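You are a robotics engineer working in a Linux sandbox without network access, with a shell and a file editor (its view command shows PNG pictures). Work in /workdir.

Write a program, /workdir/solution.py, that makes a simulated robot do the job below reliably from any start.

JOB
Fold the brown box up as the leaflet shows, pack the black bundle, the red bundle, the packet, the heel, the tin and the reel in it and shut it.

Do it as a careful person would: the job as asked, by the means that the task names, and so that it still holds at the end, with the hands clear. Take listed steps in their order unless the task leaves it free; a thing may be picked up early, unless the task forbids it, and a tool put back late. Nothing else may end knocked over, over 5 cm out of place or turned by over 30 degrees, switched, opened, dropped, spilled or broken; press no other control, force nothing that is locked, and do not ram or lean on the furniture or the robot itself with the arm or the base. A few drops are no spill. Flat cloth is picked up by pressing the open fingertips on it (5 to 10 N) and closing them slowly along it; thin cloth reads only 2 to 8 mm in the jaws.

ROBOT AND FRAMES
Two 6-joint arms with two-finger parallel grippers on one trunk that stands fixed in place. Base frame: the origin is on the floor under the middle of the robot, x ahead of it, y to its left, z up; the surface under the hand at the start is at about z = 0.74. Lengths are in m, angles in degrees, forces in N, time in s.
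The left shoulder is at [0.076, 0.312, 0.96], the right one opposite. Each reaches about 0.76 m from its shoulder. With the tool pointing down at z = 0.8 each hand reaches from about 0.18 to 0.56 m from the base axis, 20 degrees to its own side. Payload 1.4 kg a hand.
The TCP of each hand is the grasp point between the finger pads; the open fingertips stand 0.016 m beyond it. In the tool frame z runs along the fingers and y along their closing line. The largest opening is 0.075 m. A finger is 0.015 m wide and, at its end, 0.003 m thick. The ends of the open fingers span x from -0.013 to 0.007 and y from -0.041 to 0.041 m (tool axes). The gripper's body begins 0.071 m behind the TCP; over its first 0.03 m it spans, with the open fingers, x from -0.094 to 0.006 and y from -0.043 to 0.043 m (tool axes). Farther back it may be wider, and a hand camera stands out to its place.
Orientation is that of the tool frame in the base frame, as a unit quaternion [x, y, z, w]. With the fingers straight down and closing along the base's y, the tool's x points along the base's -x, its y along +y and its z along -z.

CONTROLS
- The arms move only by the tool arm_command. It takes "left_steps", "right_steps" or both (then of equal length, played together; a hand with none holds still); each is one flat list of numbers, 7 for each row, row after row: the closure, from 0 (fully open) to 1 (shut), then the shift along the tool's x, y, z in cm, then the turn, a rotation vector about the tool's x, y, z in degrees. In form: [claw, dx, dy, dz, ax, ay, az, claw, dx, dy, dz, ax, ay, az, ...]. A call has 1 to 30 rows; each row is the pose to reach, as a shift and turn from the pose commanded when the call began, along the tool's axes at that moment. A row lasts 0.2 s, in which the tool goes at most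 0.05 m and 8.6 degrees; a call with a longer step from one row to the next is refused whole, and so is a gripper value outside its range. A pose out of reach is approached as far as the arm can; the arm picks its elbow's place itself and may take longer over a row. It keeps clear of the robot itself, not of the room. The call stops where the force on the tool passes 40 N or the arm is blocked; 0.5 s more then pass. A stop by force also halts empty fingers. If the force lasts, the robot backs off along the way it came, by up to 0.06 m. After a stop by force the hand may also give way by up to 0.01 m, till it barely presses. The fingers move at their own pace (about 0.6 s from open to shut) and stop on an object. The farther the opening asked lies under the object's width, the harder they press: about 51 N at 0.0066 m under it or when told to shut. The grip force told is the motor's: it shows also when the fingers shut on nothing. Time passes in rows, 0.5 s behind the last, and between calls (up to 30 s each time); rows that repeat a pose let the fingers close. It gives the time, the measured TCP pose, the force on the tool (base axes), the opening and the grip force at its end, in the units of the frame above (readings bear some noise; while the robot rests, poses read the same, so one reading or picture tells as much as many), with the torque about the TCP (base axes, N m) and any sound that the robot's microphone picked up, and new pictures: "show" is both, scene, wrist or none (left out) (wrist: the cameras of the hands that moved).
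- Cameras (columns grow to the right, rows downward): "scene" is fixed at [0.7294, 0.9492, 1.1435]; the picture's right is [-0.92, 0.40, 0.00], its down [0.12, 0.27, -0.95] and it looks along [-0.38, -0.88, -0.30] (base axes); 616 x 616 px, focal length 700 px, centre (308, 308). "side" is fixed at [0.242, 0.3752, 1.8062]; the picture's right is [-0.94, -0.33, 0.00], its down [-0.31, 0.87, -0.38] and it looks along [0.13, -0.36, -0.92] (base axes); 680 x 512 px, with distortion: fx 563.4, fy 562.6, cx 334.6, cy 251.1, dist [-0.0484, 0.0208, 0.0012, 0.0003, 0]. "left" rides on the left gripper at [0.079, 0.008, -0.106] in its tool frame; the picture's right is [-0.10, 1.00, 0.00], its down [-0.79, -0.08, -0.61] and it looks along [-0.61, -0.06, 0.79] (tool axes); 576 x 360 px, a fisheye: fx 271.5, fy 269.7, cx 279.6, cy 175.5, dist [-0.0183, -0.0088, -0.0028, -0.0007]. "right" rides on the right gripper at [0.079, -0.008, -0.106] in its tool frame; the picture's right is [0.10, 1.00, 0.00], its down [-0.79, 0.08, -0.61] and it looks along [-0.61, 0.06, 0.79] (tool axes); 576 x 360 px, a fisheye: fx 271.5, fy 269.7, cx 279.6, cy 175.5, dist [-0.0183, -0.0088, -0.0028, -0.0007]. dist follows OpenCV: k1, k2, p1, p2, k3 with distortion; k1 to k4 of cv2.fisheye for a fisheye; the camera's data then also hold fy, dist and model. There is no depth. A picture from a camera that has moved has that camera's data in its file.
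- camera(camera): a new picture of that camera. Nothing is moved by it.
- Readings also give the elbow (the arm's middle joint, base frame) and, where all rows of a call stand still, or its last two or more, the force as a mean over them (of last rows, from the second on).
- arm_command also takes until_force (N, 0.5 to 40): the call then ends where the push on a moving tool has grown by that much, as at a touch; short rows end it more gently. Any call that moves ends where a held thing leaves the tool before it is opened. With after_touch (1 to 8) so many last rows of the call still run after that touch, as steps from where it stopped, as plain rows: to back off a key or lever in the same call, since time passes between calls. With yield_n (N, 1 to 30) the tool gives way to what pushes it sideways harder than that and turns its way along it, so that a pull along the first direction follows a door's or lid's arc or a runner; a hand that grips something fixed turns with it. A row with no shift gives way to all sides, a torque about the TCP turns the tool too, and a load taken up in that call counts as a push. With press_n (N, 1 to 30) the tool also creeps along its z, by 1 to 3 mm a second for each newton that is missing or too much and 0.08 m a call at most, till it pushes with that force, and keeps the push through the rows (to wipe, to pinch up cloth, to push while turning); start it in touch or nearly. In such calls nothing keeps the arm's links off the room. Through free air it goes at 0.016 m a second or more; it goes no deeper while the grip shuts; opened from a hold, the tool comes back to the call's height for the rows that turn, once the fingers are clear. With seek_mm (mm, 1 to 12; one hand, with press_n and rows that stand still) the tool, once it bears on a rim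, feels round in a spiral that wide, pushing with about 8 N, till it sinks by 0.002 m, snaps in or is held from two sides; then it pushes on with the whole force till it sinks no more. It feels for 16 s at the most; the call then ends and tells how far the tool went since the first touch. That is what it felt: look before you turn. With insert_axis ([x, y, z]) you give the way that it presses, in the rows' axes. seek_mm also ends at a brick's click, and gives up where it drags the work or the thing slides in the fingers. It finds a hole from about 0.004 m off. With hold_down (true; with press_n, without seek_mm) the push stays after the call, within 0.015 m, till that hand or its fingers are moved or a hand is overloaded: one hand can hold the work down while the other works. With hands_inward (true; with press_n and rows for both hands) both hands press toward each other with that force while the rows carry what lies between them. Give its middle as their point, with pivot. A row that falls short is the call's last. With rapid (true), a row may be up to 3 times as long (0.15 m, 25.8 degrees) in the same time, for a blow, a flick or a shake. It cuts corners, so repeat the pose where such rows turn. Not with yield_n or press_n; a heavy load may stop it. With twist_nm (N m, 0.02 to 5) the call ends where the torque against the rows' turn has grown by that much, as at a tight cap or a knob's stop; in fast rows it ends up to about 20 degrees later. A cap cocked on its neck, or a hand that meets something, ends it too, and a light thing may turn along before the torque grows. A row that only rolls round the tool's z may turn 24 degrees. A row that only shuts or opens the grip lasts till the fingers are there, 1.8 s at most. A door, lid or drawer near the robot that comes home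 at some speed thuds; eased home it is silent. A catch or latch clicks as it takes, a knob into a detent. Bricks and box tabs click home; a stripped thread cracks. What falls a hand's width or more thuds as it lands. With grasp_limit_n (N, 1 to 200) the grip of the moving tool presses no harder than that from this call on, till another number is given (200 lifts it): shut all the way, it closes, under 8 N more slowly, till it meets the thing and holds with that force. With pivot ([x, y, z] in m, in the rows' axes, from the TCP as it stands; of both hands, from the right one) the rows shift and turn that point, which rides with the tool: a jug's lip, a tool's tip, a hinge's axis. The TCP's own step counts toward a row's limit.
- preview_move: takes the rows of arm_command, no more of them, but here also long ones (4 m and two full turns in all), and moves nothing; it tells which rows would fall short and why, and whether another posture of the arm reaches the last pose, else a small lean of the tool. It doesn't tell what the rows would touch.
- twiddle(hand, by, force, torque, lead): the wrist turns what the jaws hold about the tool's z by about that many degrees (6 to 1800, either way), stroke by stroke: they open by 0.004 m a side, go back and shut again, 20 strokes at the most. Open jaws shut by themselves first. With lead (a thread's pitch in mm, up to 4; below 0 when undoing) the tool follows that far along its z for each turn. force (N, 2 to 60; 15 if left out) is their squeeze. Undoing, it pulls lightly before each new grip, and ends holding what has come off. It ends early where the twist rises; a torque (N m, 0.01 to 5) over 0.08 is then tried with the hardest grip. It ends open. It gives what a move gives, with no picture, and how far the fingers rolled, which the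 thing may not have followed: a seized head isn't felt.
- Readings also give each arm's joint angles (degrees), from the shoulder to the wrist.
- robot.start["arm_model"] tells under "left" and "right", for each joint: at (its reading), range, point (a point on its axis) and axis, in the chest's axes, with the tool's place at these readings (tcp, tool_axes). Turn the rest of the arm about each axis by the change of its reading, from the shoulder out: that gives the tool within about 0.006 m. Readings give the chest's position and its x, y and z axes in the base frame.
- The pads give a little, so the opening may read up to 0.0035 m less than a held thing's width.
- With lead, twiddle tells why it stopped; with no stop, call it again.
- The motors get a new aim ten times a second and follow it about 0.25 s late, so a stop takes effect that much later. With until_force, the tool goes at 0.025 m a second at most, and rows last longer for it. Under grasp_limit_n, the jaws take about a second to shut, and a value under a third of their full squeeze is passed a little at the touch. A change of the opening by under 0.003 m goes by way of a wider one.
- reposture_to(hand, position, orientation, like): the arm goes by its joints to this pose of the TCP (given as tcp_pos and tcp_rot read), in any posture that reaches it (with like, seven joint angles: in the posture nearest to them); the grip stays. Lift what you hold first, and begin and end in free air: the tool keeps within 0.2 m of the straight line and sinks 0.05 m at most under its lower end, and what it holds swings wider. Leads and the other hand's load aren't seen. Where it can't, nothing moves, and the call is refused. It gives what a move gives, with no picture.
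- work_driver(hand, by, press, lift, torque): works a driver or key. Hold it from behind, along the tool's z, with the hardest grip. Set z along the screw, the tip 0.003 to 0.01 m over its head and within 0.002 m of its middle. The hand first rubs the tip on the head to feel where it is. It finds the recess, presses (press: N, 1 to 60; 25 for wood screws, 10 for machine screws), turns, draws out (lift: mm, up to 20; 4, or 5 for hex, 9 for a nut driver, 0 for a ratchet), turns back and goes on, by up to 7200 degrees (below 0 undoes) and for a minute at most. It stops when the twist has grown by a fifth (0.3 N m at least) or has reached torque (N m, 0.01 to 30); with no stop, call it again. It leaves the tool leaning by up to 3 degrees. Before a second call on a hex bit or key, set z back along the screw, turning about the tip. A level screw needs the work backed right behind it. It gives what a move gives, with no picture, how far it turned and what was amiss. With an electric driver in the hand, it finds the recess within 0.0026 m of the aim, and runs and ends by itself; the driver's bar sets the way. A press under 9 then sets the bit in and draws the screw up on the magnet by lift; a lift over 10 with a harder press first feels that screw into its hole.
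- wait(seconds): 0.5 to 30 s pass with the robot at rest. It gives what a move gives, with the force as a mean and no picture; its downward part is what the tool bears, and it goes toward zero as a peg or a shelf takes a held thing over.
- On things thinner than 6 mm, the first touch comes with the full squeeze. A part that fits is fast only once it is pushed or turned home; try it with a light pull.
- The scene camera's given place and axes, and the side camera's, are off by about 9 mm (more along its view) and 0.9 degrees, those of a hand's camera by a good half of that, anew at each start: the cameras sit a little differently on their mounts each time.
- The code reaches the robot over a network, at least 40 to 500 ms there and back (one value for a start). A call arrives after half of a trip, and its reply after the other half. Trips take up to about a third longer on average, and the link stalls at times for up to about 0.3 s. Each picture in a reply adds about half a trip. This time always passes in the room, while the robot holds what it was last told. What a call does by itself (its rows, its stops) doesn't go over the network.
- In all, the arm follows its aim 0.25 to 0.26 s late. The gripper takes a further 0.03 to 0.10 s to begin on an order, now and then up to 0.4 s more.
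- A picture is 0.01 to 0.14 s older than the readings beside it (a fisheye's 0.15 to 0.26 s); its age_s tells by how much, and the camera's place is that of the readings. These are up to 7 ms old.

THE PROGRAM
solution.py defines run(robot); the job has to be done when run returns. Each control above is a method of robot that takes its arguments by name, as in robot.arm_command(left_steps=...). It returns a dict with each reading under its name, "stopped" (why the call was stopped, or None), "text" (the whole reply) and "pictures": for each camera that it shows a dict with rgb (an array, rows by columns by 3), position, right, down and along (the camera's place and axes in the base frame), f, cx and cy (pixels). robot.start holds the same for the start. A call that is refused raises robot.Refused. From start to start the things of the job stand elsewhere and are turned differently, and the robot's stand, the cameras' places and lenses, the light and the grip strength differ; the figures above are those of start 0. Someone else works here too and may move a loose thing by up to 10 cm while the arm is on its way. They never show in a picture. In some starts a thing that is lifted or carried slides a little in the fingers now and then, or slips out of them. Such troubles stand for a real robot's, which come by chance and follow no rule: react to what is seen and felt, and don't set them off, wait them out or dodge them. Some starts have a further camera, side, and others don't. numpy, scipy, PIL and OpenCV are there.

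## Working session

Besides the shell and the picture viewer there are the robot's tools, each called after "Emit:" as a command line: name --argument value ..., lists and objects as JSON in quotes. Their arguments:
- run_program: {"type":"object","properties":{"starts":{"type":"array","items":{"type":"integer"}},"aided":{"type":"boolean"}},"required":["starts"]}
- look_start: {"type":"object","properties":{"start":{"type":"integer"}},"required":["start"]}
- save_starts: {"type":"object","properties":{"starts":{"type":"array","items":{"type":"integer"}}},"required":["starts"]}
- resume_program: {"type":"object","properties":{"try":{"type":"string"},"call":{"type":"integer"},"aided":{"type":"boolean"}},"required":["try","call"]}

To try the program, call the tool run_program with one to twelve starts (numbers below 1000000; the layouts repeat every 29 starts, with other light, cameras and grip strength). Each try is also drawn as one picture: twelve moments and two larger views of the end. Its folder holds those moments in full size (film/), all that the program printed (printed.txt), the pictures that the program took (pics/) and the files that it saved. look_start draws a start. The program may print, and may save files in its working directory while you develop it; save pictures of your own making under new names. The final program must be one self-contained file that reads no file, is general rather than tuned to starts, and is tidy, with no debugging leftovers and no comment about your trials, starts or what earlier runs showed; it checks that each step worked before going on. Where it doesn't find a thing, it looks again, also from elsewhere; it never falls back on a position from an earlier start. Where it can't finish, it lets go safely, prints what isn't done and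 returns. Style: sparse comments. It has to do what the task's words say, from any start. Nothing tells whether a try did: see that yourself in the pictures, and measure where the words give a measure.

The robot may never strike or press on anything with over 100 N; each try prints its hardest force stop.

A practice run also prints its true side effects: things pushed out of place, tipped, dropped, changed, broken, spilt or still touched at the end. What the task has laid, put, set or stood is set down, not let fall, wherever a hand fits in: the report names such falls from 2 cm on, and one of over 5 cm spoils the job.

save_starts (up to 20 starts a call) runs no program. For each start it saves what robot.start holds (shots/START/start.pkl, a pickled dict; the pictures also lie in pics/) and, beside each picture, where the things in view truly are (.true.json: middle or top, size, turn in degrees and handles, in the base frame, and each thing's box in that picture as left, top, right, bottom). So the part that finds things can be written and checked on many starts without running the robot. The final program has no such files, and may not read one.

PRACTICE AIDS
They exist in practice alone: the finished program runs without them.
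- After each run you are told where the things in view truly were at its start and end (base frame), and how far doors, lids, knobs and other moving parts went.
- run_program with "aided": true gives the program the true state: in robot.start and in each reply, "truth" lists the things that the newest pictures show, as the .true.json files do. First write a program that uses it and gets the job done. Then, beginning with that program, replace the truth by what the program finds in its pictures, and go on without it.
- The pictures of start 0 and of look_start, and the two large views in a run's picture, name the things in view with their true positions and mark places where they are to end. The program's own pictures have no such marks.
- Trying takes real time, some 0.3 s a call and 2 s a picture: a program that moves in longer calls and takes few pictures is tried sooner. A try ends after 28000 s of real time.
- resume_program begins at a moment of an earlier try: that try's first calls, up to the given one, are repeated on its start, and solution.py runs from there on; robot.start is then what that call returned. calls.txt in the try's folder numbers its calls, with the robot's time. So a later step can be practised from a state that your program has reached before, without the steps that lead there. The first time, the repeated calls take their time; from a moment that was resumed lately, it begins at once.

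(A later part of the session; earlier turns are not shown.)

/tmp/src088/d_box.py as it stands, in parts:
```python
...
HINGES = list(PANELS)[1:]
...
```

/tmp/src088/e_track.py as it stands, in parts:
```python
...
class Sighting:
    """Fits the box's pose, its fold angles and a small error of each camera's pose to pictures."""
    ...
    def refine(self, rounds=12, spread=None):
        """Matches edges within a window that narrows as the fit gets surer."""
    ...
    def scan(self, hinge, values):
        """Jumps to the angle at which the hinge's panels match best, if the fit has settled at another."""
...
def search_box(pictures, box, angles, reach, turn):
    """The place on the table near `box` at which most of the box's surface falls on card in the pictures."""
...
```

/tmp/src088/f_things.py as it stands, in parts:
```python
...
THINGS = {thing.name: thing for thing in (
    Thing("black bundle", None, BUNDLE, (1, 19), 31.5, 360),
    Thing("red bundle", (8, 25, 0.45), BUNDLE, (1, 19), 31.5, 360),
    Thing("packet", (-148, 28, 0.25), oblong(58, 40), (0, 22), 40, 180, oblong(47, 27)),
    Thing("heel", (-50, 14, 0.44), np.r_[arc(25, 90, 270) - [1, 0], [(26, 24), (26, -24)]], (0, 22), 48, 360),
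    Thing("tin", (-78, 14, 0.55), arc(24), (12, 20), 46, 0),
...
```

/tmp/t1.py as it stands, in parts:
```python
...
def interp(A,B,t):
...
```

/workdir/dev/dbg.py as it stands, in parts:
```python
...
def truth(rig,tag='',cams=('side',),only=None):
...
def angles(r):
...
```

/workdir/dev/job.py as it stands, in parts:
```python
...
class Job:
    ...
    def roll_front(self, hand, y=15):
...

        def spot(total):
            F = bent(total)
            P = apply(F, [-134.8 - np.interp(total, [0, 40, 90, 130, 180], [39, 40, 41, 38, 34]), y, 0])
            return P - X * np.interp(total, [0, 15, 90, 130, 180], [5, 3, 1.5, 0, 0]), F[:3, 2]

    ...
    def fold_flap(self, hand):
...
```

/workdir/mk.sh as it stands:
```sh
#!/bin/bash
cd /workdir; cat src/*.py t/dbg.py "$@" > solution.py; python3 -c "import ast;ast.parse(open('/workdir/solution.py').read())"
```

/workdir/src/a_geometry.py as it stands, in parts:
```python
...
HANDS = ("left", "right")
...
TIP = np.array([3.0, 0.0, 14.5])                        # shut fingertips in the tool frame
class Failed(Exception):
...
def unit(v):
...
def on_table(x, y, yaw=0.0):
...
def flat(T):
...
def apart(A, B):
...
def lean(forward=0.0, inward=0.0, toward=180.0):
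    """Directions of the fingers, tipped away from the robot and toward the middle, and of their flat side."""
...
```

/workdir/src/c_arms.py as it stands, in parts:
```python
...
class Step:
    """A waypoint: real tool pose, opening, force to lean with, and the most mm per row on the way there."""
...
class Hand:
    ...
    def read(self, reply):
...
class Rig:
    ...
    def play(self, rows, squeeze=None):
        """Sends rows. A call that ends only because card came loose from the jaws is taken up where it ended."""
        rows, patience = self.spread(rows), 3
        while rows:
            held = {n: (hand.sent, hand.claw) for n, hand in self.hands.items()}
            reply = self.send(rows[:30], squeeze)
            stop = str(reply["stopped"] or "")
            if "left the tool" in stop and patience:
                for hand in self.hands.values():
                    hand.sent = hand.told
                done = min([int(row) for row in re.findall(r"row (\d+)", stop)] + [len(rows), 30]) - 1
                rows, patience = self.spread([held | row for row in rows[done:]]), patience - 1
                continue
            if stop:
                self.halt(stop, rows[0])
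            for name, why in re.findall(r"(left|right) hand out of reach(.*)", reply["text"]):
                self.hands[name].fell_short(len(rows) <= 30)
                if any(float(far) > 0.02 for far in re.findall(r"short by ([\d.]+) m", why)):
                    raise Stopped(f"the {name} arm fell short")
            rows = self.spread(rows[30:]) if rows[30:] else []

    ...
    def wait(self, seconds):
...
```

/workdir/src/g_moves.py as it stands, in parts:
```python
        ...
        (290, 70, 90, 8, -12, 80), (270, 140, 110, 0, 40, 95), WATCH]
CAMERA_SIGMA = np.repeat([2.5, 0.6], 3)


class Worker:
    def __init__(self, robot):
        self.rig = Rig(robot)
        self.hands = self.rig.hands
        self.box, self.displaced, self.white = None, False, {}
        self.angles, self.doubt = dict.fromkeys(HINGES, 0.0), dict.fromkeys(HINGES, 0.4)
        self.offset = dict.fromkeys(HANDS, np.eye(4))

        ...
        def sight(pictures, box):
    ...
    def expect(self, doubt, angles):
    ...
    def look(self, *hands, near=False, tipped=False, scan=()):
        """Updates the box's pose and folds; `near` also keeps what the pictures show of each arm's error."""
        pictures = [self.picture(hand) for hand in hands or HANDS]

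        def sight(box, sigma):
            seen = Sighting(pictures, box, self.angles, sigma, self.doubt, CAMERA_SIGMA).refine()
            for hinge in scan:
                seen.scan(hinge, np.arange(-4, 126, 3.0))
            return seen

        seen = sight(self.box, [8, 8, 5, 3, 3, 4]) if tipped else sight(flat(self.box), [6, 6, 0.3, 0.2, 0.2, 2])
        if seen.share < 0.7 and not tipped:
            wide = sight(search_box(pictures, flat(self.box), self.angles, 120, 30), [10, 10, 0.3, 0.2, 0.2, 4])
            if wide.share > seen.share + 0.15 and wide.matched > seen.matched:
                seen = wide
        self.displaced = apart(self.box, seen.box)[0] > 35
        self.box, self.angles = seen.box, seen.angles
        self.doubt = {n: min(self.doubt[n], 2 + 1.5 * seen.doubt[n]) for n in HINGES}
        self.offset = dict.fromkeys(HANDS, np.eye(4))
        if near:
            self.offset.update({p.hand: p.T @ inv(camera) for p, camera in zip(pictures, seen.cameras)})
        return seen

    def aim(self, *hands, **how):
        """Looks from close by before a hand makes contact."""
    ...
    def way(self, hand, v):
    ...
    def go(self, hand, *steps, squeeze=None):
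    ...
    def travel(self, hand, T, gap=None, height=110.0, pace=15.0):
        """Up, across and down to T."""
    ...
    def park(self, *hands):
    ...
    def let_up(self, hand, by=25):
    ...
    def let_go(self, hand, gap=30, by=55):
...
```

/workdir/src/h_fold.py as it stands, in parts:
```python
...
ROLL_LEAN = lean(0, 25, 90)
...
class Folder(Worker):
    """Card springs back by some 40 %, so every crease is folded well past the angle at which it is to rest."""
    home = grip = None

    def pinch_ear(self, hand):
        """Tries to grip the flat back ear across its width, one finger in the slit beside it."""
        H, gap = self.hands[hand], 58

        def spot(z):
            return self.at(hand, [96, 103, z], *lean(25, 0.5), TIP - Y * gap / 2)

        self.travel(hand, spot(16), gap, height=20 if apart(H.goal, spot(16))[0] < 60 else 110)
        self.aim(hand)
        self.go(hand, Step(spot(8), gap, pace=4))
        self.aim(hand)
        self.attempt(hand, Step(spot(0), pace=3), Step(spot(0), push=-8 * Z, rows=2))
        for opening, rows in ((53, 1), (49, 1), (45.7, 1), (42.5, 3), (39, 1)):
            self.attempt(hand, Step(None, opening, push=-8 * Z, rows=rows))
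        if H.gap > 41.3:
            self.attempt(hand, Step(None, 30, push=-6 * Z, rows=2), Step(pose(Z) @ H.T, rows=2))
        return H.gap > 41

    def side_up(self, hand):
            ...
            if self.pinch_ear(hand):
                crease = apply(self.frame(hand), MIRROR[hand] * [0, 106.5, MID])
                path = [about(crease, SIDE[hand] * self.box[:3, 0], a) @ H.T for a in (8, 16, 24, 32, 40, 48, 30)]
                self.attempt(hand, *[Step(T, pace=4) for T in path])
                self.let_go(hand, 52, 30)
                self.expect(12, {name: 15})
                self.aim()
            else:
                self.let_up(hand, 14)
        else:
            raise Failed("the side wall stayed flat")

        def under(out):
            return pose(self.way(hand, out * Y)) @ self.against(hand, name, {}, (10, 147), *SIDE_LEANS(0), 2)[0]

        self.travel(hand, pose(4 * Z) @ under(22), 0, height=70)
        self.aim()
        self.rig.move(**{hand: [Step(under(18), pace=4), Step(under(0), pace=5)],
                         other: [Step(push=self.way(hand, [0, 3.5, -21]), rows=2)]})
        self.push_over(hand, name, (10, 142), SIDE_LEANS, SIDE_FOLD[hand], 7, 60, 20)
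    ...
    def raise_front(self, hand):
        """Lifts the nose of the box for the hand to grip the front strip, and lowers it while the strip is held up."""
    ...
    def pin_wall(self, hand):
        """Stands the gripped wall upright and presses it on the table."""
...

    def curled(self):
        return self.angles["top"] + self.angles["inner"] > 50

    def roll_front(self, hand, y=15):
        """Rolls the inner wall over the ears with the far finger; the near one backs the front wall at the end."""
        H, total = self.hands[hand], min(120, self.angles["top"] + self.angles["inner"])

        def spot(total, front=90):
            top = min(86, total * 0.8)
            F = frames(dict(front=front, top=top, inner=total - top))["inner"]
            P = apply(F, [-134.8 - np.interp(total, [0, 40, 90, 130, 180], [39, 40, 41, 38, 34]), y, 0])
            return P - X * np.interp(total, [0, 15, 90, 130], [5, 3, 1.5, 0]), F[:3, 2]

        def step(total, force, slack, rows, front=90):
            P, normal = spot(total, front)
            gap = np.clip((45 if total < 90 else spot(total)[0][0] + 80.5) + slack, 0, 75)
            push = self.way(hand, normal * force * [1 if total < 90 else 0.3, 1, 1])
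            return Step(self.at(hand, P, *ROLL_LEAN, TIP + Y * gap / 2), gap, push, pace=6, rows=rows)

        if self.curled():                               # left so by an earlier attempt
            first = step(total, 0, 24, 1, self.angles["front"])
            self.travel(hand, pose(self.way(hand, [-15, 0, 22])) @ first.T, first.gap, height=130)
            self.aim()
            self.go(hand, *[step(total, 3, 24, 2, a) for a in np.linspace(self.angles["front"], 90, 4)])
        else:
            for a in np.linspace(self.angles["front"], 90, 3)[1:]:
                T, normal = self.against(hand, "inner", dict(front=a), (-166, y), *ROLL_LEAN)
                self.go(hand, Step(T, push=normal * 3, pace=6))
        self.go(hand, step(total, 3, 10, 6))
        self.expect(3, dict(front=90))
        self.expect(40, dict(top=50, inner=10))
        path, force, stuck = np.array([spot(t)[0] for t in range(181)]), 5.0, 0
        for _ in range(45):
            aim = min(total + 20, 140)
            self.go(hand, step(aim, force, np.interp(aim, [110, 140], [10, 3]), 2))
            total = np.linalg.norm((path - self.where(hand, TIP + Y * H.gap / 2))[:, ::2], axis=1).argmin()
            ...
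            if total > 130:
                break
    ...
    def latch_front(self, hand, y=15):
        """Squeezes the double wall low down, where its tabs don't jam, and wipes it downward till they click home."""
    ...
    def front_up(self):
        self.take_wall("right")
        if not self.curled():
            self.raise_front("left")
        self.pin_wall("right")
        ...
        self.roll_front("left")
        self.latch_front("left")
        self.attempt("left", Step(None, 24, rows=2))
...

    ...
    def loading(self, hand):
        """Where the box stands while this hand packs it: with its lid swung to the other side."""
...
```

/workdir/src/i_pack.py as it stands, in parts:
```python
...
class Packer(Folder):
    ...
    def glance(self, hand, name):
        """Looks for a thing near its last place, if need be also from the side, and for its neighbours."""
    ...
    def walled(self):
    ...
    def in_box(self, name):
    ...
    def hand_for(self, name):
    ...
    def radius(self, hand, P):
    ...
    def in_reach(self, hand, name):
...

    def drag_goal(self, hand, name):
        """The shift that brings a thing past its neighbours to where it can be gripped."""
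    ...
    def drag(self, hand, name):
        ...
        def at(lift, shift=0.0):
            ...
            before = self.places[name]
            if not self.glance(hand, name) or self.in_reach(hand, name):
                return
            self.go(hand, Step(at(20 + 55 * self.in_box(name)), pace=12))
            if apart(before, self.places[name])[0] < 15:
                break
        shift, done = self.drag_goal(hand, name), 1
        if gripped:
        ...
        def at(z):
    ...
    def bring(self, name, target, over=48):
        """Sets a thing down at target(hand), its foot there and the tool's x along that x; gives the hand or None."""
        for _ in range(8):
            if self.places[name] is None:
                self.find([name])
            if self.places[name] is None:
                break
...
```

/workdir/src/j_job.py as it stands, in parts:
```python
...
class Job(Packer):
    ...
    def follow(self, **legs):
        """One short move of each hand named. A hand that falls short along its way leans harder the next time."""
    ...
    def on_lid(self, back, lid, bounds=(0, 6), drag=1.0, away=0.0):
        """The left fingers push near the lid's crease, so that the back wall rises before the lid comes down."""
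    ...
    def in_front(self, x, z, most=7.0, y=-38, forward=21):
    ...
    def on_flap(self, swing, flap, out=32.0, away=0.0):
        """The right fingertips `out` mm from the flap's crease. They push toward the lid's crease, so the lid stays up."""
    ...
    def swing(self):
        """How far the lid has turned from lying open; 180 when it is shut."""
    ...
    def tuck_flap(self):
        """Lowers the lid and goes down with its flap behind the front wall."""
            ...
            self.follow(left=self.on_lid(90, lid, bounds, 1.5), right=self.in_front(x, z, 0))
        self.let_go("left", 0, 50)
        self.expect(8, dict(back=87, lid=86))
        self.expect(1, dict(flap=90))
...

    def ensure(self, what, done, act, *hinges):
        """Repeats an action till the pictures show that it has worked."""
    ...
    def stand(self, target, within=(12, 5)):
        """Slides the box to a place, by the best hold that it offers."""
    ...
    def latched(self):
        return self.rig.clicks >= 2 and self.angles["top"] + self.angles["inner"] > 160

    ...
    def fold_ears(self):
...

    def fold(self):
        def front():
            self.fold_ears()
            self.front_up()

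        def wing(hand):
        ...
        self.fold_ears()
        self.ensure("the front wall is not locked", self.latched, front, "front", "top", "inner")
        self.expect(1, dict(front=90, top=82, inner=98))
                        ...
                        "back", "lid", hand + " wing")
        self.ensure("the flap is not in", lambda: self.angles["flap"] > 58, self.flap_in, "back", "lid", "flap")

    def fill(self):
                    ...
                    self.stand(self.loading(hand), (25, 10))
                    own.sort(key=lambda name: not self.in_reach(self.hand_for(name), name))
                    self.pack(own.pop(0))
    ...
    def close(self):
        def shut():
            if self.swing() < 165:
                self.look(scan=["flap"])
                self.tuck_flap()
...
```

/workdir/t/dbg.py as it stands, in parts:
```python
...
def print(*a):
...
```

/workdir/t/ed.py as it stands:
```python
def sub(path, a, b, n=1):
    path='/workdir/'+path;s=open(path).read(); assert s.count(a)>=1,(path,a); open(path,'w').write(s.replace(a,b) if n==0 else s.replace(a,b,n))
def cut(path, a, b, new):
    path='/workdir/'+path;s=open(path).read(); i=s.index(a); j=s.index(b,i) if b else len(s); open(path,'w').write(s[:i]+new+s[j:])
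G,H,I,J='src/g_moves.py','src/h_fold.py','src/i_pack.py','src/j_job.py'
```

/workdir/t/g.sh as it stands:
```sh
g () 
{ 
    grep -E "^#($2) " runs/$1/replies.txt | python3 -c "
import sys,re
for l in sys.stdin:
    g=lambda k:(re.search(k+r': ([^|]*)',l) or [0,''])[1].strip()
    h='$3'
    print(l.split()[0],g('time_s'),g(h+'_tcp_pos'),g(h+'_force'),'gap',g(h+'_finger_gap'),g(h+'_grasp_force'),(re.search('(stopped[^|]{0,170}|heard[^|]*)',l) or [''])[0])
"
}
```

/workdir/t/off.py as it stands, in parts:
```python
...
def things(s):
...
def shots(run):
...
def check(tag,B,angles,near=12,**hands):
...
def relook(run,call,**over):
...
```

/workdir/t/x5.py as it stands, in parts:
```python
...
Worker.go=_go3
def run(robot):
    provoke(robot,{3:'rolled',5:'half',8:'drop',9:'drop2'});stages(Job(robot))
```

View /tmp/a.png

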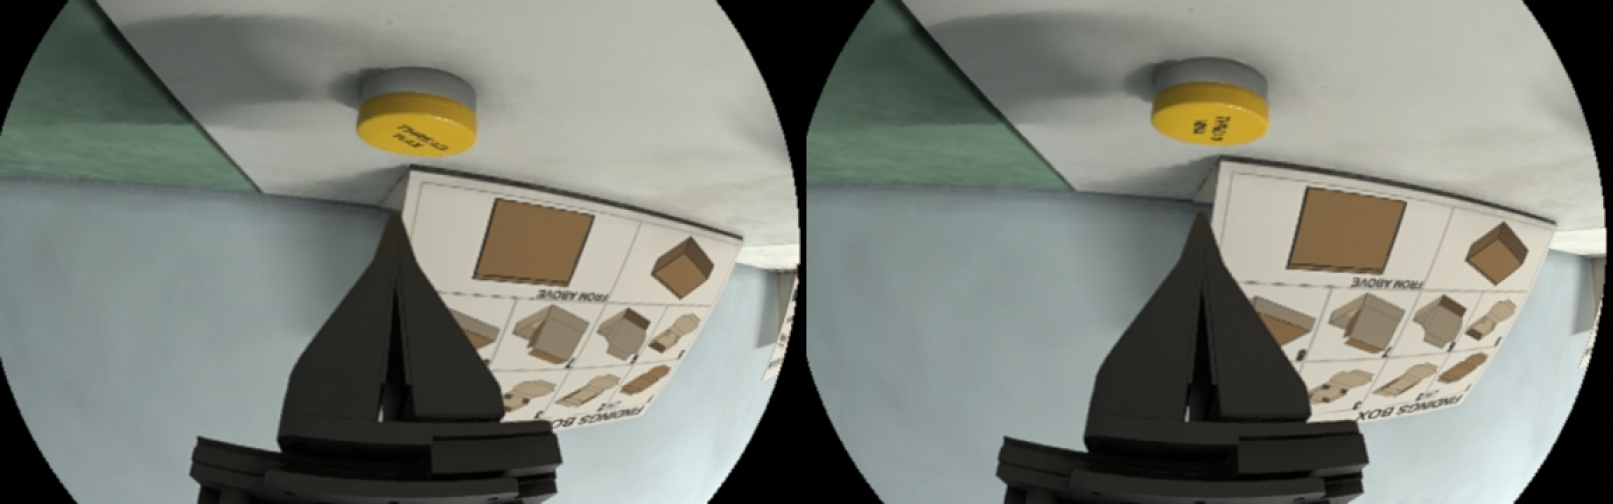

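```bash
cd /workdir && sed -n 60,139p src/f_things.py | grep -n -A9 "^THINGS" ; for d in runs/08[789]_*; do echo -n "$(basename $d): "; grep -E "^#[0-9]+ (!! )?(drag|pick) " $d/log.txt | sed -E 's/^#[0-9]+ //; s/ g[0-9].*//; s/!! (drag|pick).*/!!\1/; s/(left|right) //; s/ bundle//; s/drag /D:/; s/pick /p:/' | tr '\n' ' '; echo; done
```

```text
49:THINGS = {thing.name: thing for thing in (
50-    Thing("black bundle", None, BUNDLE, (1, 19), 31.5, 360),
51-    Thing("red bundle", (8, 25, 0.45), BUNDLE, (1, 19), 31.5, 360),
52-    Thing("packet", (-148, 28, 0.25), oblong(58, 40), (0, 22), 40, 180, oblong(47, 27)),
53-    Thing("heel", (-50, 14, 0.44), np.r_[arc(25, 90, 270) - [1, 0], [(26, 24), (26, -24)]], (0, 22), 48, 360),
54-    Thing("tin", (-78, 14, 0.55), arc(24), (12, 20), 46, 0),
55-    Thing("reel", (137, 28, 0.35), arc(16), (2, 28, 30), 33, 0, arc(17.5)))}
56-
57-
58-def find_thing(thing, pictures, allowed, least=0.5):
087_start0: p:black p:packet p:black D:reel p:reel p:tin D:red p:red D:heel p:heel 
087_start11: p:red p:black p:black D:packet p:packet D:reel p:reel p:red D:tin D:tin p:tin D:heel p:heel 
087_start14: p:black D:packet p:packet p:packet p:black D:reel p:reel p:tin p:heel D:red p:red 
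087_start2: p:reel p:black p:black p:reel D:packet p:packet p:red p:tin D:heel p:heel D:heel p:heel D:heel p:heel 
087_start21: D:black p:black p:reel 
087_start23: p:black p:reel p:black p:black p:reel D:packet p:packet p:red p:heel D:tin p:tin 
087_start4: 
087_start7: D:reel p:reel p:packet D:black p:black p:reel p:packet p:black p:reel p:red p:heel D:tin p:tin 
088_start1: D:reel p:reel p:red p:black p:packet p:black p:reel p:red p:heel D:tin p:tin 
088_start13: p:tin p:heel p:black p:reel D:packet p:packet p:tin p:heel D:red p:red 
088_start14: p:black D:packet p:packet p:packet p:packet p:black D:reel p:reel p:tin p:heel D:red p:red 
088_start19: D:black p:black p:reel p:black D:black D:black D:black D:black D:black D:black D:black 
088_start20: D:black p:black p:reel p:packet p:packet p:black p:reel p:red D:red p:red p:tin p:heel 
088_start21: D:black p:black p:reel p:black p:reel D:packet p:packet p:red p:tin D:heel p:heel 
088_start25: D:black p:black p:reel p:packet p:packet p:black p:reel p:red p:heel D:tin p:tin 
088_start4: p:tin p:packet D:black p:black D:reel p:reel p:tin D:red p:red D:heel p:heel 
088_start6: p:black p:packet p:black p:reel p:tin p:heel D:red p:red 
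088_start7: D:reel p:reel p:packet D:black p:black p:black p:black p:black p:black p:black p:black 
089_start1: D:reel p:reel p:red p:black p:packet p:black p:reel p:red D:heel p:heel D:tin p:tin 
089_start13: p:tin p:heel p:black p:reel D:packet p:packet p:tin p:heel p:heel D:red p:red 
089_start19: D:black p:black p:reel p:black p:reel D:packet p:packet p:red D:tin p:tin D:heel p:heel D:heel p:heel 
089_start3: p:reel p:black 
089_start40: p:red p:black p:black D:packet p:packet D:reel p:reel p:red !!drag !!drag !!drag !!drag !!drag !!drag D:tin D:tin D:heel p:heel !!drag !!drag !!drag D:tin p:tin 
089_start5: p:black p:heel 
089_start51: p:black p:red D:red p:red p:reel p:black p:reel D:packet p:packet p:red p:tin D:heel p:heel 
089_start7: D:reel p:reel p:packet p:packet p:reel D:black p:black p:red p:heel D:tin p:tin 
089_start8: p:reel p:red p:black p:black p:black p:reel p:reel p:reel p:reel D:reel p:reel p:reel p:reel D:packet p:packet p:packet D:packet p:packet D:packet p:packet p:packet p:red p:tin D:heel p:heel p:heel p:packet p:packet D:packet p:packet D:packet p:packet D:packet p:packet D:heel D:heel p:heel D:heel p:heel D:heel p:heel D:heel 
089_start9: p:black p:packet p:packet D:packet p:packet D:packet p:packet D:packet p:packet p:black D:reel p:reel p:red p:red p:tin p:tin D:heel p:heel D:heel p:heel D:heel p:heel D:heel p:heel p:heel 
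```

```bash
cd /workdir && grep -n "^TIP\|^TABLE" src/*.py; cat > /tmp/v.py <<'E'
exec(open('/workdir/t/off.py').read())
P=shots('089_start40');last=None
for p in P:
    if 500<p.call<690 and 'heel' in p.truth:
        c=np.round(np.array(p.truth['heel']['centre'])*1000).tolist()+[p.truth['heel']['yaw']]
        if c!=last: print(p.call,c)
        last=c
for s in range(29):
    t=things(s)
    for n in THINGS:
        if n in t:
            c=np.array(t[n]['centre'])*1000;b=np.array([60,300*np.sign(c[1]),c[2]]);r=np.linalg.norm(c-b)
            if r>590:
                th=np.radians(np.interp(r, [460, 555, 600, 640, 690], [0, 20, 30, 40, 50]));cz=20+119*np.cos(th)-106*np.sin(th);cp=c-unit(c-b)*(119*np.sin(th)+106*np.cos(th))
                print(s,n,'r%.0f cube z %.0f'%(r,cz),[(m,int(np.linalg.norm(np.array(t[m]['centre'])*1000-cp))) for m in THINGS if m in t and m!=n and np.linalg.norm(np.array(t[m]['centre'])*1000-cp)<130])
E
python3 /tmp/v.py
```

```text
src/a_geometry.py:19:TABLE = 740.0
src/a_geometry.py:20:TIP = np.array([3.0, 0.0, 14.5])                        # shut fingertips in the tool frame
src/f_things.py:105:TABLE_HALF = 320
501 [566.0, -228.0, 751.0, -13.0]
685 [516.0, -236.0, 751.0, -13.0]
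0 reel r592 cube z 75 [('packet', 39)]
1 tin r614 cube z 61 [('heel', 40)]
2 packet r639 cube z 44 [('reel', 96)]
3 heel r606 cube z 66 [('red bundle', 40), ('tin', 75)]
4 heel r592 cube z 75 []
5 packet r594 cube z 74 [('reel', 54)]
7 black bundle r643 cube z 41 []
7 tin r606 cube z 66 [('heel', 124)]
8 packet r591 cube z 75 [('black bundle', 96)]
10 heel r624 cube z 54 [('red bundle', 91), ('tin', 71)]
11 packet r682 cube z 20 [('black bundle', 116), ('reel', 67)]
11 tin r684 cube z 19 [('heel', 23)]
12 tin r610 cube z 63 [('red bundle', 123), ('heel', 51)]
12 reel r613 cube z 61 [('packet', 120)]
14 reel r639 cube z 43 [('packet', 32)]
15 packet r606 cube z 66 [('black bundle', 113)]
15 heel r597 cube z 72 [('tin', 74)]
18 heel r601 cube z 69 [('red bundle', 92), ('tin', 22)]
22 heel r597 cube z 72 [('tin', 61)]
23 packet r594 cube z 74 [('reel', 37)]
23 tin r603 cube z 68 [('red bundle', 94)]
24 heel r607 cube z 65 [('tin', 39)]
```

```bash
cd /workdir && . t/g.sh; sed -n '17,56p' runs/089_start7/log.txt | cut -c1-130;  g 089_start7 "17[4-9]|18[0-9]|19[0-9]" left | cut -c1-150; for d in runs/08[789]_*; do echo -n "$(basename $d): "; grep -E "^#[0-9]+ pinch_ear " $d/log.txt | sed -E 's/^#[0-9]+ pinch_ear //; s/left g([0-9.]+)\/.*/L\1/; s/right g[0-9.]+\/([0-9.]+).*/R\1/' | tr '\n' ' '; echo; done
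```

```text
#147 look aim lr n139 s0.99 box err [-3, -1, 0] -1 
#151 look aim lr n119 s0.94 box err [-2, -2, 0] -1 
#153 look aim l n42 s0.98 box err [-1, 3, 0] -2 
#155 look aim l n43 s0.96 box err [1, 4, 0] -1 
   STOP 160 ['left'] stopped in row 2 (left hand): the force on the tool passed its limit at 40 N (th [456.  99.   4.]
#163 pinch_ear left g42.1/0.0 (356,-27) y-1 t0 
   STOP 164 ['left'] stopped in row 4 (left hand): the held thing left the tool; the commanded pose i [463.  96.   9.]
#169 look aim lr n69 s0.93 box err [-1, -1, 0] -1 Lside=0(-1)
#171 look aim l n43 s0.98 box err [1, 1, 0] -0 
#173 look aim l n43 s0.98 box err [0, 1, 0] -1 
#180 pinch_ear left g42.3/0.0 (356,-28) y-2 t0 
   STOP 181 ['left'] stopped in row 4 (left hand): the held thing left the tool; the commanded pose i [468.  96.  12.]
#186 look aim lr n69 s0.93 box err [-2, 0, 0] -1 Lside=1(-1)
#188 look aim l n41 s0.95 box err [1, 1, 0] -0 
#190 look aim l n42 s0.95 box err [-1, 1, 0] -1 
#197 pinch_ear left g42.0/0.0 (357,-28) y-2 t0 
   STOP 198 ['left'] stopped in row 4 (left hand): the held thing left the tool; the commanded pose i [469.  94.  15.]
#203 look aim lr n69 s0.93 box err [-1, -1, 0] -1 Lside=0(-2)
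#205 look aim l n43 s0.98 box err [-1, 1, 0] -1 
#207 look aim l n43 s0.96 box err [-1, 0, 0] -1 
#214 pinch_ear left g42.1/0.0 (357,-28) y-2 t0 
   STOP 215 ['left'] stopped in row 4 (left hand): the held thing left the tool; the commanded pose i [468.  95.  13.]
#220 look aim lr n69 s0.93 box err [-2, -1, 0] -1 Lside=0(-2)
#222 look aim l n43 s0.98 box err [0, 0, 0] -1 
#224 look aim l n43 s0.98 box err [-2, 1, 0] -1 
#231 pinch_ear left g42.2/0.0 (357,-28) y-2 t0 
   STOP 232 ['left'] stopped in row 3 (left hand): the held thing left the tool; the commanded pose i [468.  96.  12.]
#237 look aim lr n71 s0.95 box err [-1, -1, 0] -0 Lside=1(-2)
#239 look aim l n43 s0.98 box err [0, 0, 0] -0 
#241 look aim l n43 s0.98 box err [-1, 0, 0] -1 
#248 pinch_ear left g42.2/0.0 (357,-28) y-3 t0 
   STOP 249 ['left'] stopped in row 3 (left hand): the force on the tool passed its limit at 40 N (th [467.  95.  11.]
#254 look aim lr n78 s0.93 box err [-1, -2, 0] -1 Lside=1(-1)
#256 look aim l n41 s0.95 box err [-1, 2, 0] -1 
#258 look aim l n42 s0.98 box err [-2, 1, 0] -1 
#265 pinch_ear left g41.9/0.0 (357,-29) y-3 t0 
#270 look aim lr n68 s0.94 box err [-1, -1, 0] -1 Lside=19(-2)
#273 look aim lr n74 s0.88 box err [-1, -4, 0] -1 
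#279    waited (357,-29) y-3 t0 Lside=158 Lbear=-69 Lfear=-69
#280 push_over left left side g0.0/0.0 (357,-29) y-3 t0 Lside=94 Lbear=-38 Lfear=-38
#174 279.9 [0.4547, 0.0976, 0.7576] [0.2, 2.6, 9.5] gap 0.0581 0.0 
#175 281.2 [0.4552, 0.0968, 0.7577] [-0.1, -0.3, 7.1] gap 0.0532 0.1 
#176 282.5 [0.4553, 0.0957, 0.7576] [1.6, -0.6, 7.1] gap 0.0495 2.9 
#177 283.3 [0.4555, 0.0971, 0.7574] [1.0, 0.7, 11.0] gap 0.0461 4.8 
#178 284.5 [0.455, 0.0988, 0.757] [0.7, -0.5, 10.5] gap 0.0432 3.8 
#179 285.8 [0.4552, 0.0999, 0.7571] [0.1, -1.3, 11.5] gap 0.0431 23.8 
#180 287.1 [0.4574, 0.0998, 0.7598] [0.3, 0.0, -0.8] gap 0.0423 53.0 
#181 288.4 [0.4631, 0.0965, 0.7668] [0.7, -0.4, -1.5] gap 0.0355 0.0 stopped in row 4 (left hand): the held thing left the tool; the commanded pose is

#182 293.0 [0.4608, 0.0844, 0.776] [1.6, -2.4, -0.6] gap 0.0294 0.0 
#183 294.2 [0.46, 0.0838, 0.7754] [-2.2, 1.9, -0.3] gap 0.0514 0.1 
#184 295.4 [0.447, 0.0697, 0.8047] [0.5, 0.7, -1.0] gap 0.0514 0.0 
#187 298.6 [0.4584, 0.099, 0.7775] [1.4, -2.1, -0.7] gap 0.0576 0.0 
#189 300.5 [0.462, 0.0936, 0.7724] [-1.0, 1.0, 1.3] gap 0.0576 0.1 
#191 302.8 [0.455, 0.0946, 0.7579] [0.5, 1.3, 9.5] gap 0.0574 0.0 
#192 304.1 [0.4554, 0.0931, 0.7578] [0.2, 1.3, 11.4] gap 0.0532 0.0 
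#193 305.4 [0.4552, 0.094, 0.7577] [0.9, 1.5, 8.3] gap 0.0502 5.0 
#194 306.7 [0.4555, 0.096, 0.7578] [0.7, 0.1, 8.9] gap 0.0458 4.2 
#195 307.9 [0.4556, 0.0979, 0.7573] [0.4, -0.1, 8.2] gap 0.043 5.5 
#196 309.1 [0.4561, 0.0991, 0.7573] [1.3, -1.0, 8.8] gap 0.0426 24.7 
#197 310.6 [0.4582, 0.099, 0.7602] [0.3, -1.0, -3.1] gap 0.042 53.7 
#198 311.9 [0.464, 0.0947, 0.7699] [1.3, 0.0, -0.9] gap 0.0356 0.1 stopped in row 4 (left hand): the held thing left the tool; the commanded pose is n

#199 316.3 [0.4587, 0.0868, 0.7718] [2.7, -3.0, -1.8] gap 0.0302 0.1 
087_start0: L42.2 R42.3 
087_start11: L40.4 L42.2 R42.0 
087_start14: L42.3 R42.0 R42.2 
087_start2: L42.3 R42.2 R29.4 R42.1 
087_start21: L42.1 R42.0 
087_start23: L42.2 R42.0 R42.3 
087_start4: 
087_start7: L42.0 L39.4 L39.4 L42.3 R42.4 
088_start1: L42.1 L42.2 L42.4 L38.4 L40.1 L42.1 R42.3 
088_start13: L42.0 R42.1 
088_start14: L42.0 R42.4 
088_start19: L42.0 L39.1 L42.3 R42.4 
088_start20: L42.1 R42.1 R42.1 R38.9 R42.0 
088_start21: L42.3 R41.9 
088_start25: L42.1 L38.9 L38.8 L39.0 L42.3 R42.3 
088_start4: L42.4 R42.1 
088_start6: L42.0 R42.3 
088_start7: 
089_start1: L30.3 L42.0 R42.3 
089_start13: L42.3 L42.4 R42.1 
089_start19: L42.2 R42.0 
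089_start3: L42.2 L42.2 L42.7 R42.4 
089_start40: L42.5 R42.0 R29.6 R42.3 
089_start5: L42.1 R42.4 
089_start51: L42.1 R42.0 
089_start7: L42.1 L42.3 L42.0 L42.1 L42.2 L42.2 L41.9 R42.4 
089_start8: L42.0 R42.1 
089_start9: L42.2 R42.4 
```

```bash
cd /workdir && for s in 19 7; do echo == $s; grep -E "latch|SOUND|roll_front" runs/089_start$s/log.txt | cut -c1-120; done; for d in runs/08[89]_*; do echo -n "$(basename $d): latch steps $(grep -c '     latch' $d/log.txt), roll steps $(grep -c '     roll' $d/log.txt), maxF $(grep '     roll' $d/log.txt | sed -E 's/.* F ([0-9.]+).*/\1/' | sort -n | tail -1)"; echo; done
```

```text
== 19
#299 roll_front left g34.9/2.1 (362,-28) y-1 t0 inner=40 top=97 front=89 Rside=90 Rbear=98 Lfear=90 Rfear=90 Lside=90
     latch [-62.   18.6] gap 29.2 grip 2.7 F -4 front=89 top=97 inner=54
     latch [-63.1   6.1] gap 29.1 grip 0.8 F -8 front=89 top=97 inner=59
     latch [-71.4  12.2] gap 8.3 grip 51.2 F 2 front=90 top=76 inner=105
     latch [-72.4   9.5] gap 9.1 grip 12.8 F -8 front=90 top=76 inner=104
   SOUND 306 heard: click, click
     latch [-73.6   8.2] gap 9.2 grip 13.7 F -14 front=90 top=81 inner=100
#306 latch_front left g9.2/2.1 (361,-28) y-1 t0 front=90 inner=100 Rside=90 top=81 Rbear=98 Lfear=90 Rfear=90 Lside=89
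== 7
#413 roll_front left g38.0/1.9 (361,-30) y-1 t0 inner=36 Rside=92 top=98 front=90 Rbear=95 Lfear=90 Rfear=90 Lside=91
     latch [-63.9  15.6] gap 29.1 grip 1.8 F -4 front=90 top=98 inner=54
     latch [-72.1  18.3] gap 8.7 grip 55.4 F 2 front=90 top=70 inner=110
     latch [-74.2  16.1] gap 9.3 grip 9.4 F -8 front=90 top=73 inner=107
   SOUND 417 heard: click, click
     latch [-75.3  12.8] gap 9.5 grip 11.0 F -14 front=90 top=80 inner=100
#417 latch_front left g9.5/1.9 (361,-30) y0 t0 front=90 inner=100 Rside=92 top=80 Lfear=90 Rbear=95 Rfear=90 Lside=91
088_start1: latch steps 4, roll steps 7, maxF 5.0
088_start13: latch steps 4, roll steps 10, maxF 7.4
088_start14: latch steps 11, roll steps 7, maxF 5.0
088_start19: latch steps 7, roll steps 9, maxF 5.2
088_start20: latch steps 12, roll steps 7, maxF 5.0
088_start21: latch steps 5, roll steps 7, maxF 5.0
088_start25: latch steps 4, roll steps 9, maxF 5.0
088_start4: latch steps 6, roll steps 9, maxF 5.0
088_start6: latch steps 5, roll steps 9, maxF 5.8
088_start7: latch steps 0, roll steps 0, maxF 
089_start1: latch steps 4, roll steps 13, maxF 6.9
089_start13: latch steps 4, roll steps 12, maxF 6.6
089_start19: latch steps 5, roll steps 11, maxF 5.0
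089_start3: latch steps 6, roll steps 18, maxF 5.0
089_start40: latch steps 4, roll steps 9, maxF 5.0
089_start5: latch steps 6, roll steps 17, maxF 5.0
089_start51: latch steps 4, roll steps 11, maxF 5.1
089_start7: latch steps 4, roll steps 11, maxF 5.4
089_start8: latch steps 8, roll steps 11, maxF 5.0
089_start9: latch steps 4, roll steps 12, maxF 5.5
```

```bash
cd /workdir && rm -rf /tmp/src089 && cp -r src /tmp/src089 && cat > /tmp/e.py <<'E'
exec(open('/workdir/t/ed.py').read())
cut(G,'        def sight(box, sigma):\n            seen = Sighting(pictures, box, self.angles','        self.displaced =','''        def sight(box, sigma, **guess):
            doubt = self.doubt | dict.fromkeys(guess, 20)
            seen = Sighting(pictures, box, self.angles | guess, sigma, doubt, CAMERA_SIGMA).refine()
            for hinge in scan:
                seen.scan(hinge, np.arange(-4, 126, 3.0))
            return seen

        seen = sight(self.box, [8, 8, 5, 3, 3, 4]) if tipped else sight(flat(self.box), STANDING)
        if seen.share < 0.85 and scan:
            sprung = sight(flat(self.box), STANDING, **{n: 0.6 * self.angles[n] for n in scan})
            if sprung.share > seen.share + 0.08:
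                seen = sprung
        if seen.share < 0.7 and not tipped:
            wide = sight(search_box(pictures, flat(self.box), self.angles, 120, 30), [10, 10, 0.3, 0.2, 0.2, 4])
            if wide.share > seen.share + 0.15 and wide.matched > seen.matched:
                seen = wide
''')
sub(G,'CAMERA_SIGMA = np.repeat([2.5, 0.6], 3)\n','CAMERA_SIGMA = np.repeat([2.5, 0.6], 3)\nSTANDING = [6, 6, 0.3, 0.2, 0.2, 2]                     # how far a box on the table may have moved unseen\n')
sub(G,'        self.box, self.angles = seen.box, seen.angles\n','        self.box, self.angles, self.match = seen.box, seen.angles, seen.share\n')
sub(G,'self.box, self.displaced, self.white = None, False, {}','self.box, self.displaced, self.match, self.white = None, False, 0.0, {}')
E
python3 /tmp/e.py; cat > /tmp/v.py <<'E'
exec(open('/workdir/t/off.py').read())
for run,calls in (('089_start9',(745,757)),('089_start7',(745,)),('089_start13',(633,))):
    for c in calls:
        s=relook(run,c);print(run,c,s.matched,round(s.share,2),{k:round(s.angles[k]) for k in('back','lid','flap')},{k:s.true.get(k) for k in('back','lid','flap')})
E
python3 /tmp/v.py
```

```text
089_start9 745 174 0.94 {'back': 54, 'lid': 48, 'flap': 88} {'back': None, 'lid': None, 'flap': 82.7}
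089_start9 757 165 0.95 {'back': 54, 'lid': 48, 'flap': 88} {'back': None, 'lid': None, 'flap': 82.7}
089_start7 745 145 0.99 {'back': 91, 'lid': 89, 'flap': 90} {'back': None, 'lid': None, 'flap': None}
089_start13 633 142 0.98 {'back': 91, 'lid': 88, 'flap': 90} {'back': None, 'lid': None, 'flap': None}
```

```bash
cd /workdir && cat > /tmp/e.py <<'E'
exec(open('/workdir/t/ed.py').read())
# pinch
sub(H,'def pinch_ear(self, hand):','def pinch_ear(self, hand, inward):')
sub(H,'*lean(25, 0.5), TIP','*lean(25, inward), TIP')
sub(H,'''        for _ in range(8):
            if self.angles[name] > 10:
                break
            if self.pinch_ear(hand):''','''        for inward in (0.5, 0.5, 2, -1) * 2 + (None,):
            if self.angles[name] > 10:
                break
            if inward is None:
                raise Failed("the side wall stayed flat")
            if self.pinch_ear(hand, inward):''')
sub(H,'''                self.let_up(hand, 14)
        else:
            raise Failed("the side wall stayed flat")
''','''                self.let_up(hand, 14)
''')
# front retry
sub(H,'    home = grip = None\n','    home = grip = None\n    curled = False                                      # whether the front strip has been rolled before\n')
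cut(H,'    def curled(self):','    def roll_front','')
sub(H,'H, total = self.hands[hand], min(120, self.angles["top"] + self.angles["inner"])','H, total = self.hands[hand], 60 * self.curled')
sub(H,'def spot(total, front=90):','def spot(total):')
sub(H,'dict(front=front, top=top, inner=total - top)','dict(front=90, top=top, inner=total - top)')
sub(H,'def step(total, force, slack, rows, front=90):\n            P, normal = spot(total, front)','def step(total, force, slack, rows):\n            P, normal = spot(total)')
cut(H,'        if self.curled():  ','        else:\n            for a in np.linspace(self.angles["front"], 90, 3)','''        if self.curled:
            self.travel(hand, self.at(hand, [-138, y, 68], *ROLL_LEAN), 0, height=130)
            self.go(hand, Step(self.at(hand, [-52, y, 68], *ROLL_LEAN), push=self.way(hand, 3 * X), pace=6))
''')
sub(H,'''        self.expect(3, dict(front=90))
        self.expect(40, dict(top=50, inner=10))
''','''        self.expect(3, dict(front=90))
        self.expect(12, dict(top=45, inner=10))
        self.curled, self.rig.clicks = True, 0
''')
cut(H,'        if not self.curled():\n','        self.latch_front("left")','''        if not self.curled:
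            self.raise_front("left")
        self.pin_wall("right")
        self.aim(scan=["front"])
        if self.curled and self.angles["front"] > 80:
            self.travel("left", self.at("left", [-66, 15, 75], *ROLL_LEAN), 29)
        elif self.curled or self.angles["front"] > 55:
            self.roll_front("left")
        else:
            raise Failed("the front wall did not rise")
''')
sub(J,'return self.rig.clicks >= 2 and self.angles["top"] + self.angles["inner"] > 160','return self.rig.clicks >= 2 and self.walled()')
sub(J,'''            self.fold_ears()
            self.front_up()''','''            self.fold_ears()
            self.stand(self.home, (22, 7))
            self.front_up()''')
sub(J,'self.latched, front, "front", "top", "inner")','self.latched, front, "front")')
# drag
sub(I,'''            if not self.glance(hand, name) or self.in_reach(hand, name):
                return
            self.go(hand, Step(at(20 + 55 * self.in_box(name)), pace=12))
            if apart(before, self.places[name])[0] < 15:
                break
''','''            if not self.glance(hand, name):
                return
            moved = apart(before, self.places[name])[0] > 15
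            if moved and self.in_reach(hand, name):
                return
            self.go(hand, Step(at(20 + 55 * self.in_box(name)), pace=12))
            if not moved:
                break
''')
sub(I,'    def drag_goal(','''    def remoteness(self, name):
        hand, T = self.hand_for(name), self.places[name]
        return np.inf if T is None else self.radius(hand, T[:3, 3]) + 1000 * (not self.in_reach(hand, name))

    def drag_goal(''')
sub(J,'own.sort(key=lambda name: not self.in_reach(self.hand_for(name), name))','own.sort(key=self.remoteness)')
# lid
cut(J,'        self.let_go("left", 0, 50)\n        self.expect(8, dict(back=87, lid=86))','    def ensure(','''        self.expect(3, dict(back=89))
        self.expect(8, dict(lid=86))
        self.expect(1, dict(flap=90))
        self.aim()

    def press_lid(self):
        self.travel("right", self.in_front(-56, 88)[0], 0, height=90)
        self.load["right"] = 0
        for z in (68, 55, 48, 44, 44):
            self.follow(right=(self.in_front(-56, z)[0], -Z, (0, 12), 0 * Z))
        self.park("left")
        self.rig.wait(20)
        self.let_up("right", 60)
        self.rig.wait(20)
        self.expect(5, dict(back=89, lid=91))

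''')
sub(J,'''        self.ensure("the flap is not in", lambda: self.angles["flap"] > 58, self.flap_in, "back", "lid", "flap")
''','''        self.fold_flap()
''')
sub(J,'    def fold(self):','''    def fold_flap(self):
        self.ensure("the flap is not in", lambda: self.angles["flap"] > 55, self.flap_in, "back", "lid", "flap")

    def fold(self):''')
cut(J,'            if self.swing() < 165:\n                self.look(scan=["flap"])','\n\ndef run(','''            if self.swing() < 168:
                self.expect(15, dict(flap=72))
                self.look(scan=["flap"])
                self.fold_flap()
                self.tuck_flap()
            if self.swing() >= 168:
                self.press_lid()

        self.ensure("the lid does not stay shut", lambda: self.swing() > 174 and self.match > 0.8, shut, "back", "lid")
''')
E
python3 /tmp/e.py; cat t/d3.py | head -40; cat > /tmp/v.py <<'E'
exec(open('/workdir/t/off.py').read())
j=Job.__new__(Job);j.home=on_table(358,0);j.box=j.loading('right');j.offset=dict.fromkeys(HANDS,np.eye(4));j.hands=HH
A=dict.fromkeys(HINGES,90.);A.update(top=82,inner=98);j.angles=A
for z in (88,50): check(f'press {z}',j.box,A,left=(j.on_lid(90,89)[0],0),right=(j.in_front(-56,z)[0],0))
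check('tuck',j.box,A,left=(j.on_lid(90,80)[0],0),right=(j.on_flap(168,110,30)[0],0))
E
python3 /tmp/v.py
```

```text
exec(open('/workdir/t/off.py').read())
import inspect
class _R:
    class Refused(Exception): pass
    start=ST
def _send(self,rows,*a):
    for n in rows[0]:
        H=self.hands[n];H.sent=rows[-1][n][0];H.q=H.aim;H.gap=max(2,75*(1-H.claw))
    return dict(stopped=None,text='')
Rig.send=_send;Rig.wait=Rig.resync=Rig.call=Rig.picture=Worker.look=Folder.check_grip=lambda s,*a,**k:None
def _lk(s,*a,**k):
    if inspect.stack(0)[1].function=='bend_flap' and s.angles['flap']==95: s.angles['flap']=100
Worker.look=_lk
_at=Worker.attempt
def fake(s,h,*a,**k):
    r=_at(s,h,*a,**k)
    if a[0].gap in (39,30) and a[0].push.any(): s.hands[h].gap=42
    return r
Worker.attempt=fake
_rows=Hand.rows;W={}
def rows(s,step):
    f=[x.function for x in inspect.stack(0)[3:8] if x.function not in('go','move','attempt','<module>','<listcomp>','fake','both','follow')];k=s.name[0]+':'+'<'.join(f[:2])
    try: o=_rows(s,step)
    except Failed: W[k]=(-99,0);s.aim=s.aim;return [(s.sent,s.claw)]
    m=np.minimum(s.aim-s.arm.low,s.arm.high-s.aim);m[1]+=10
    if m.min()<W.get(k,(6,))[0]: W[k]=(int(m.min()),int(m.argmin()))
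    return o
Hand.rows=rows
Packer.glance=lambda *a:True;Packer.locate=lambda s,*a:s.places.update(dict.fromkeys(SLOTS));Worker.picture=lambda *a:None
def pick(s,h,n,o): s.hands[h].gap=30;return 4
Packer.pick=pick
_rec=Packer.recover
def rec(s):
    import traceback;e=sys.exc_info()[1];print('  rec',e,[f.name for f in traceback.extract_tb(e.__traceback__)][-4:]);_rec(s)
Packer.recover=rec
LF=Folder.latch_front
for hx,hy in eval(sys.argv[1]):
    W.clear();j=Job(_R());j.box=j.home=on_table(hx,hy);j.park();j.edge=200;j.middle=0
    Folder.latch_front=lambda s,h,f=LF:(setattr(s.rig,'clicks',2),f(s,h))
    j.places={n:on_table(x,np.sign(SLOTS[n][1])*230) for n,x in zip(SLOTS,(720,320,480,320,700,480))}
press 88 | L room 61 tip-lid 1 | R room 51 | apart 42
press 50 | L room 61 tip-lid 1 | R room 51 tip-lid -1 | apart 53
tuck | L room 62 | R room 43 tip-top 0 tip-inner 0 tip-lid -1 tip-flap -1 | apart 81
```

```bash
cd /workdir && python3 t/d3.py "[(355,-30)]" 2>&1 | tail -8 | cut -c1-600; sed -i "s/provoke(robot,{3:'rolled',5:'half',8:'drop',9:'drop2'})/provoke(robot,{3:'rolled',5:'half'})/" t/x5.py && ./mk.sh t/x4.py t/x5.py && echo ok
```

```text
FAILED close the lid does not stay shut
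355 -30 {'r:shift_box<flap_in': (5, 5)}
ok
```

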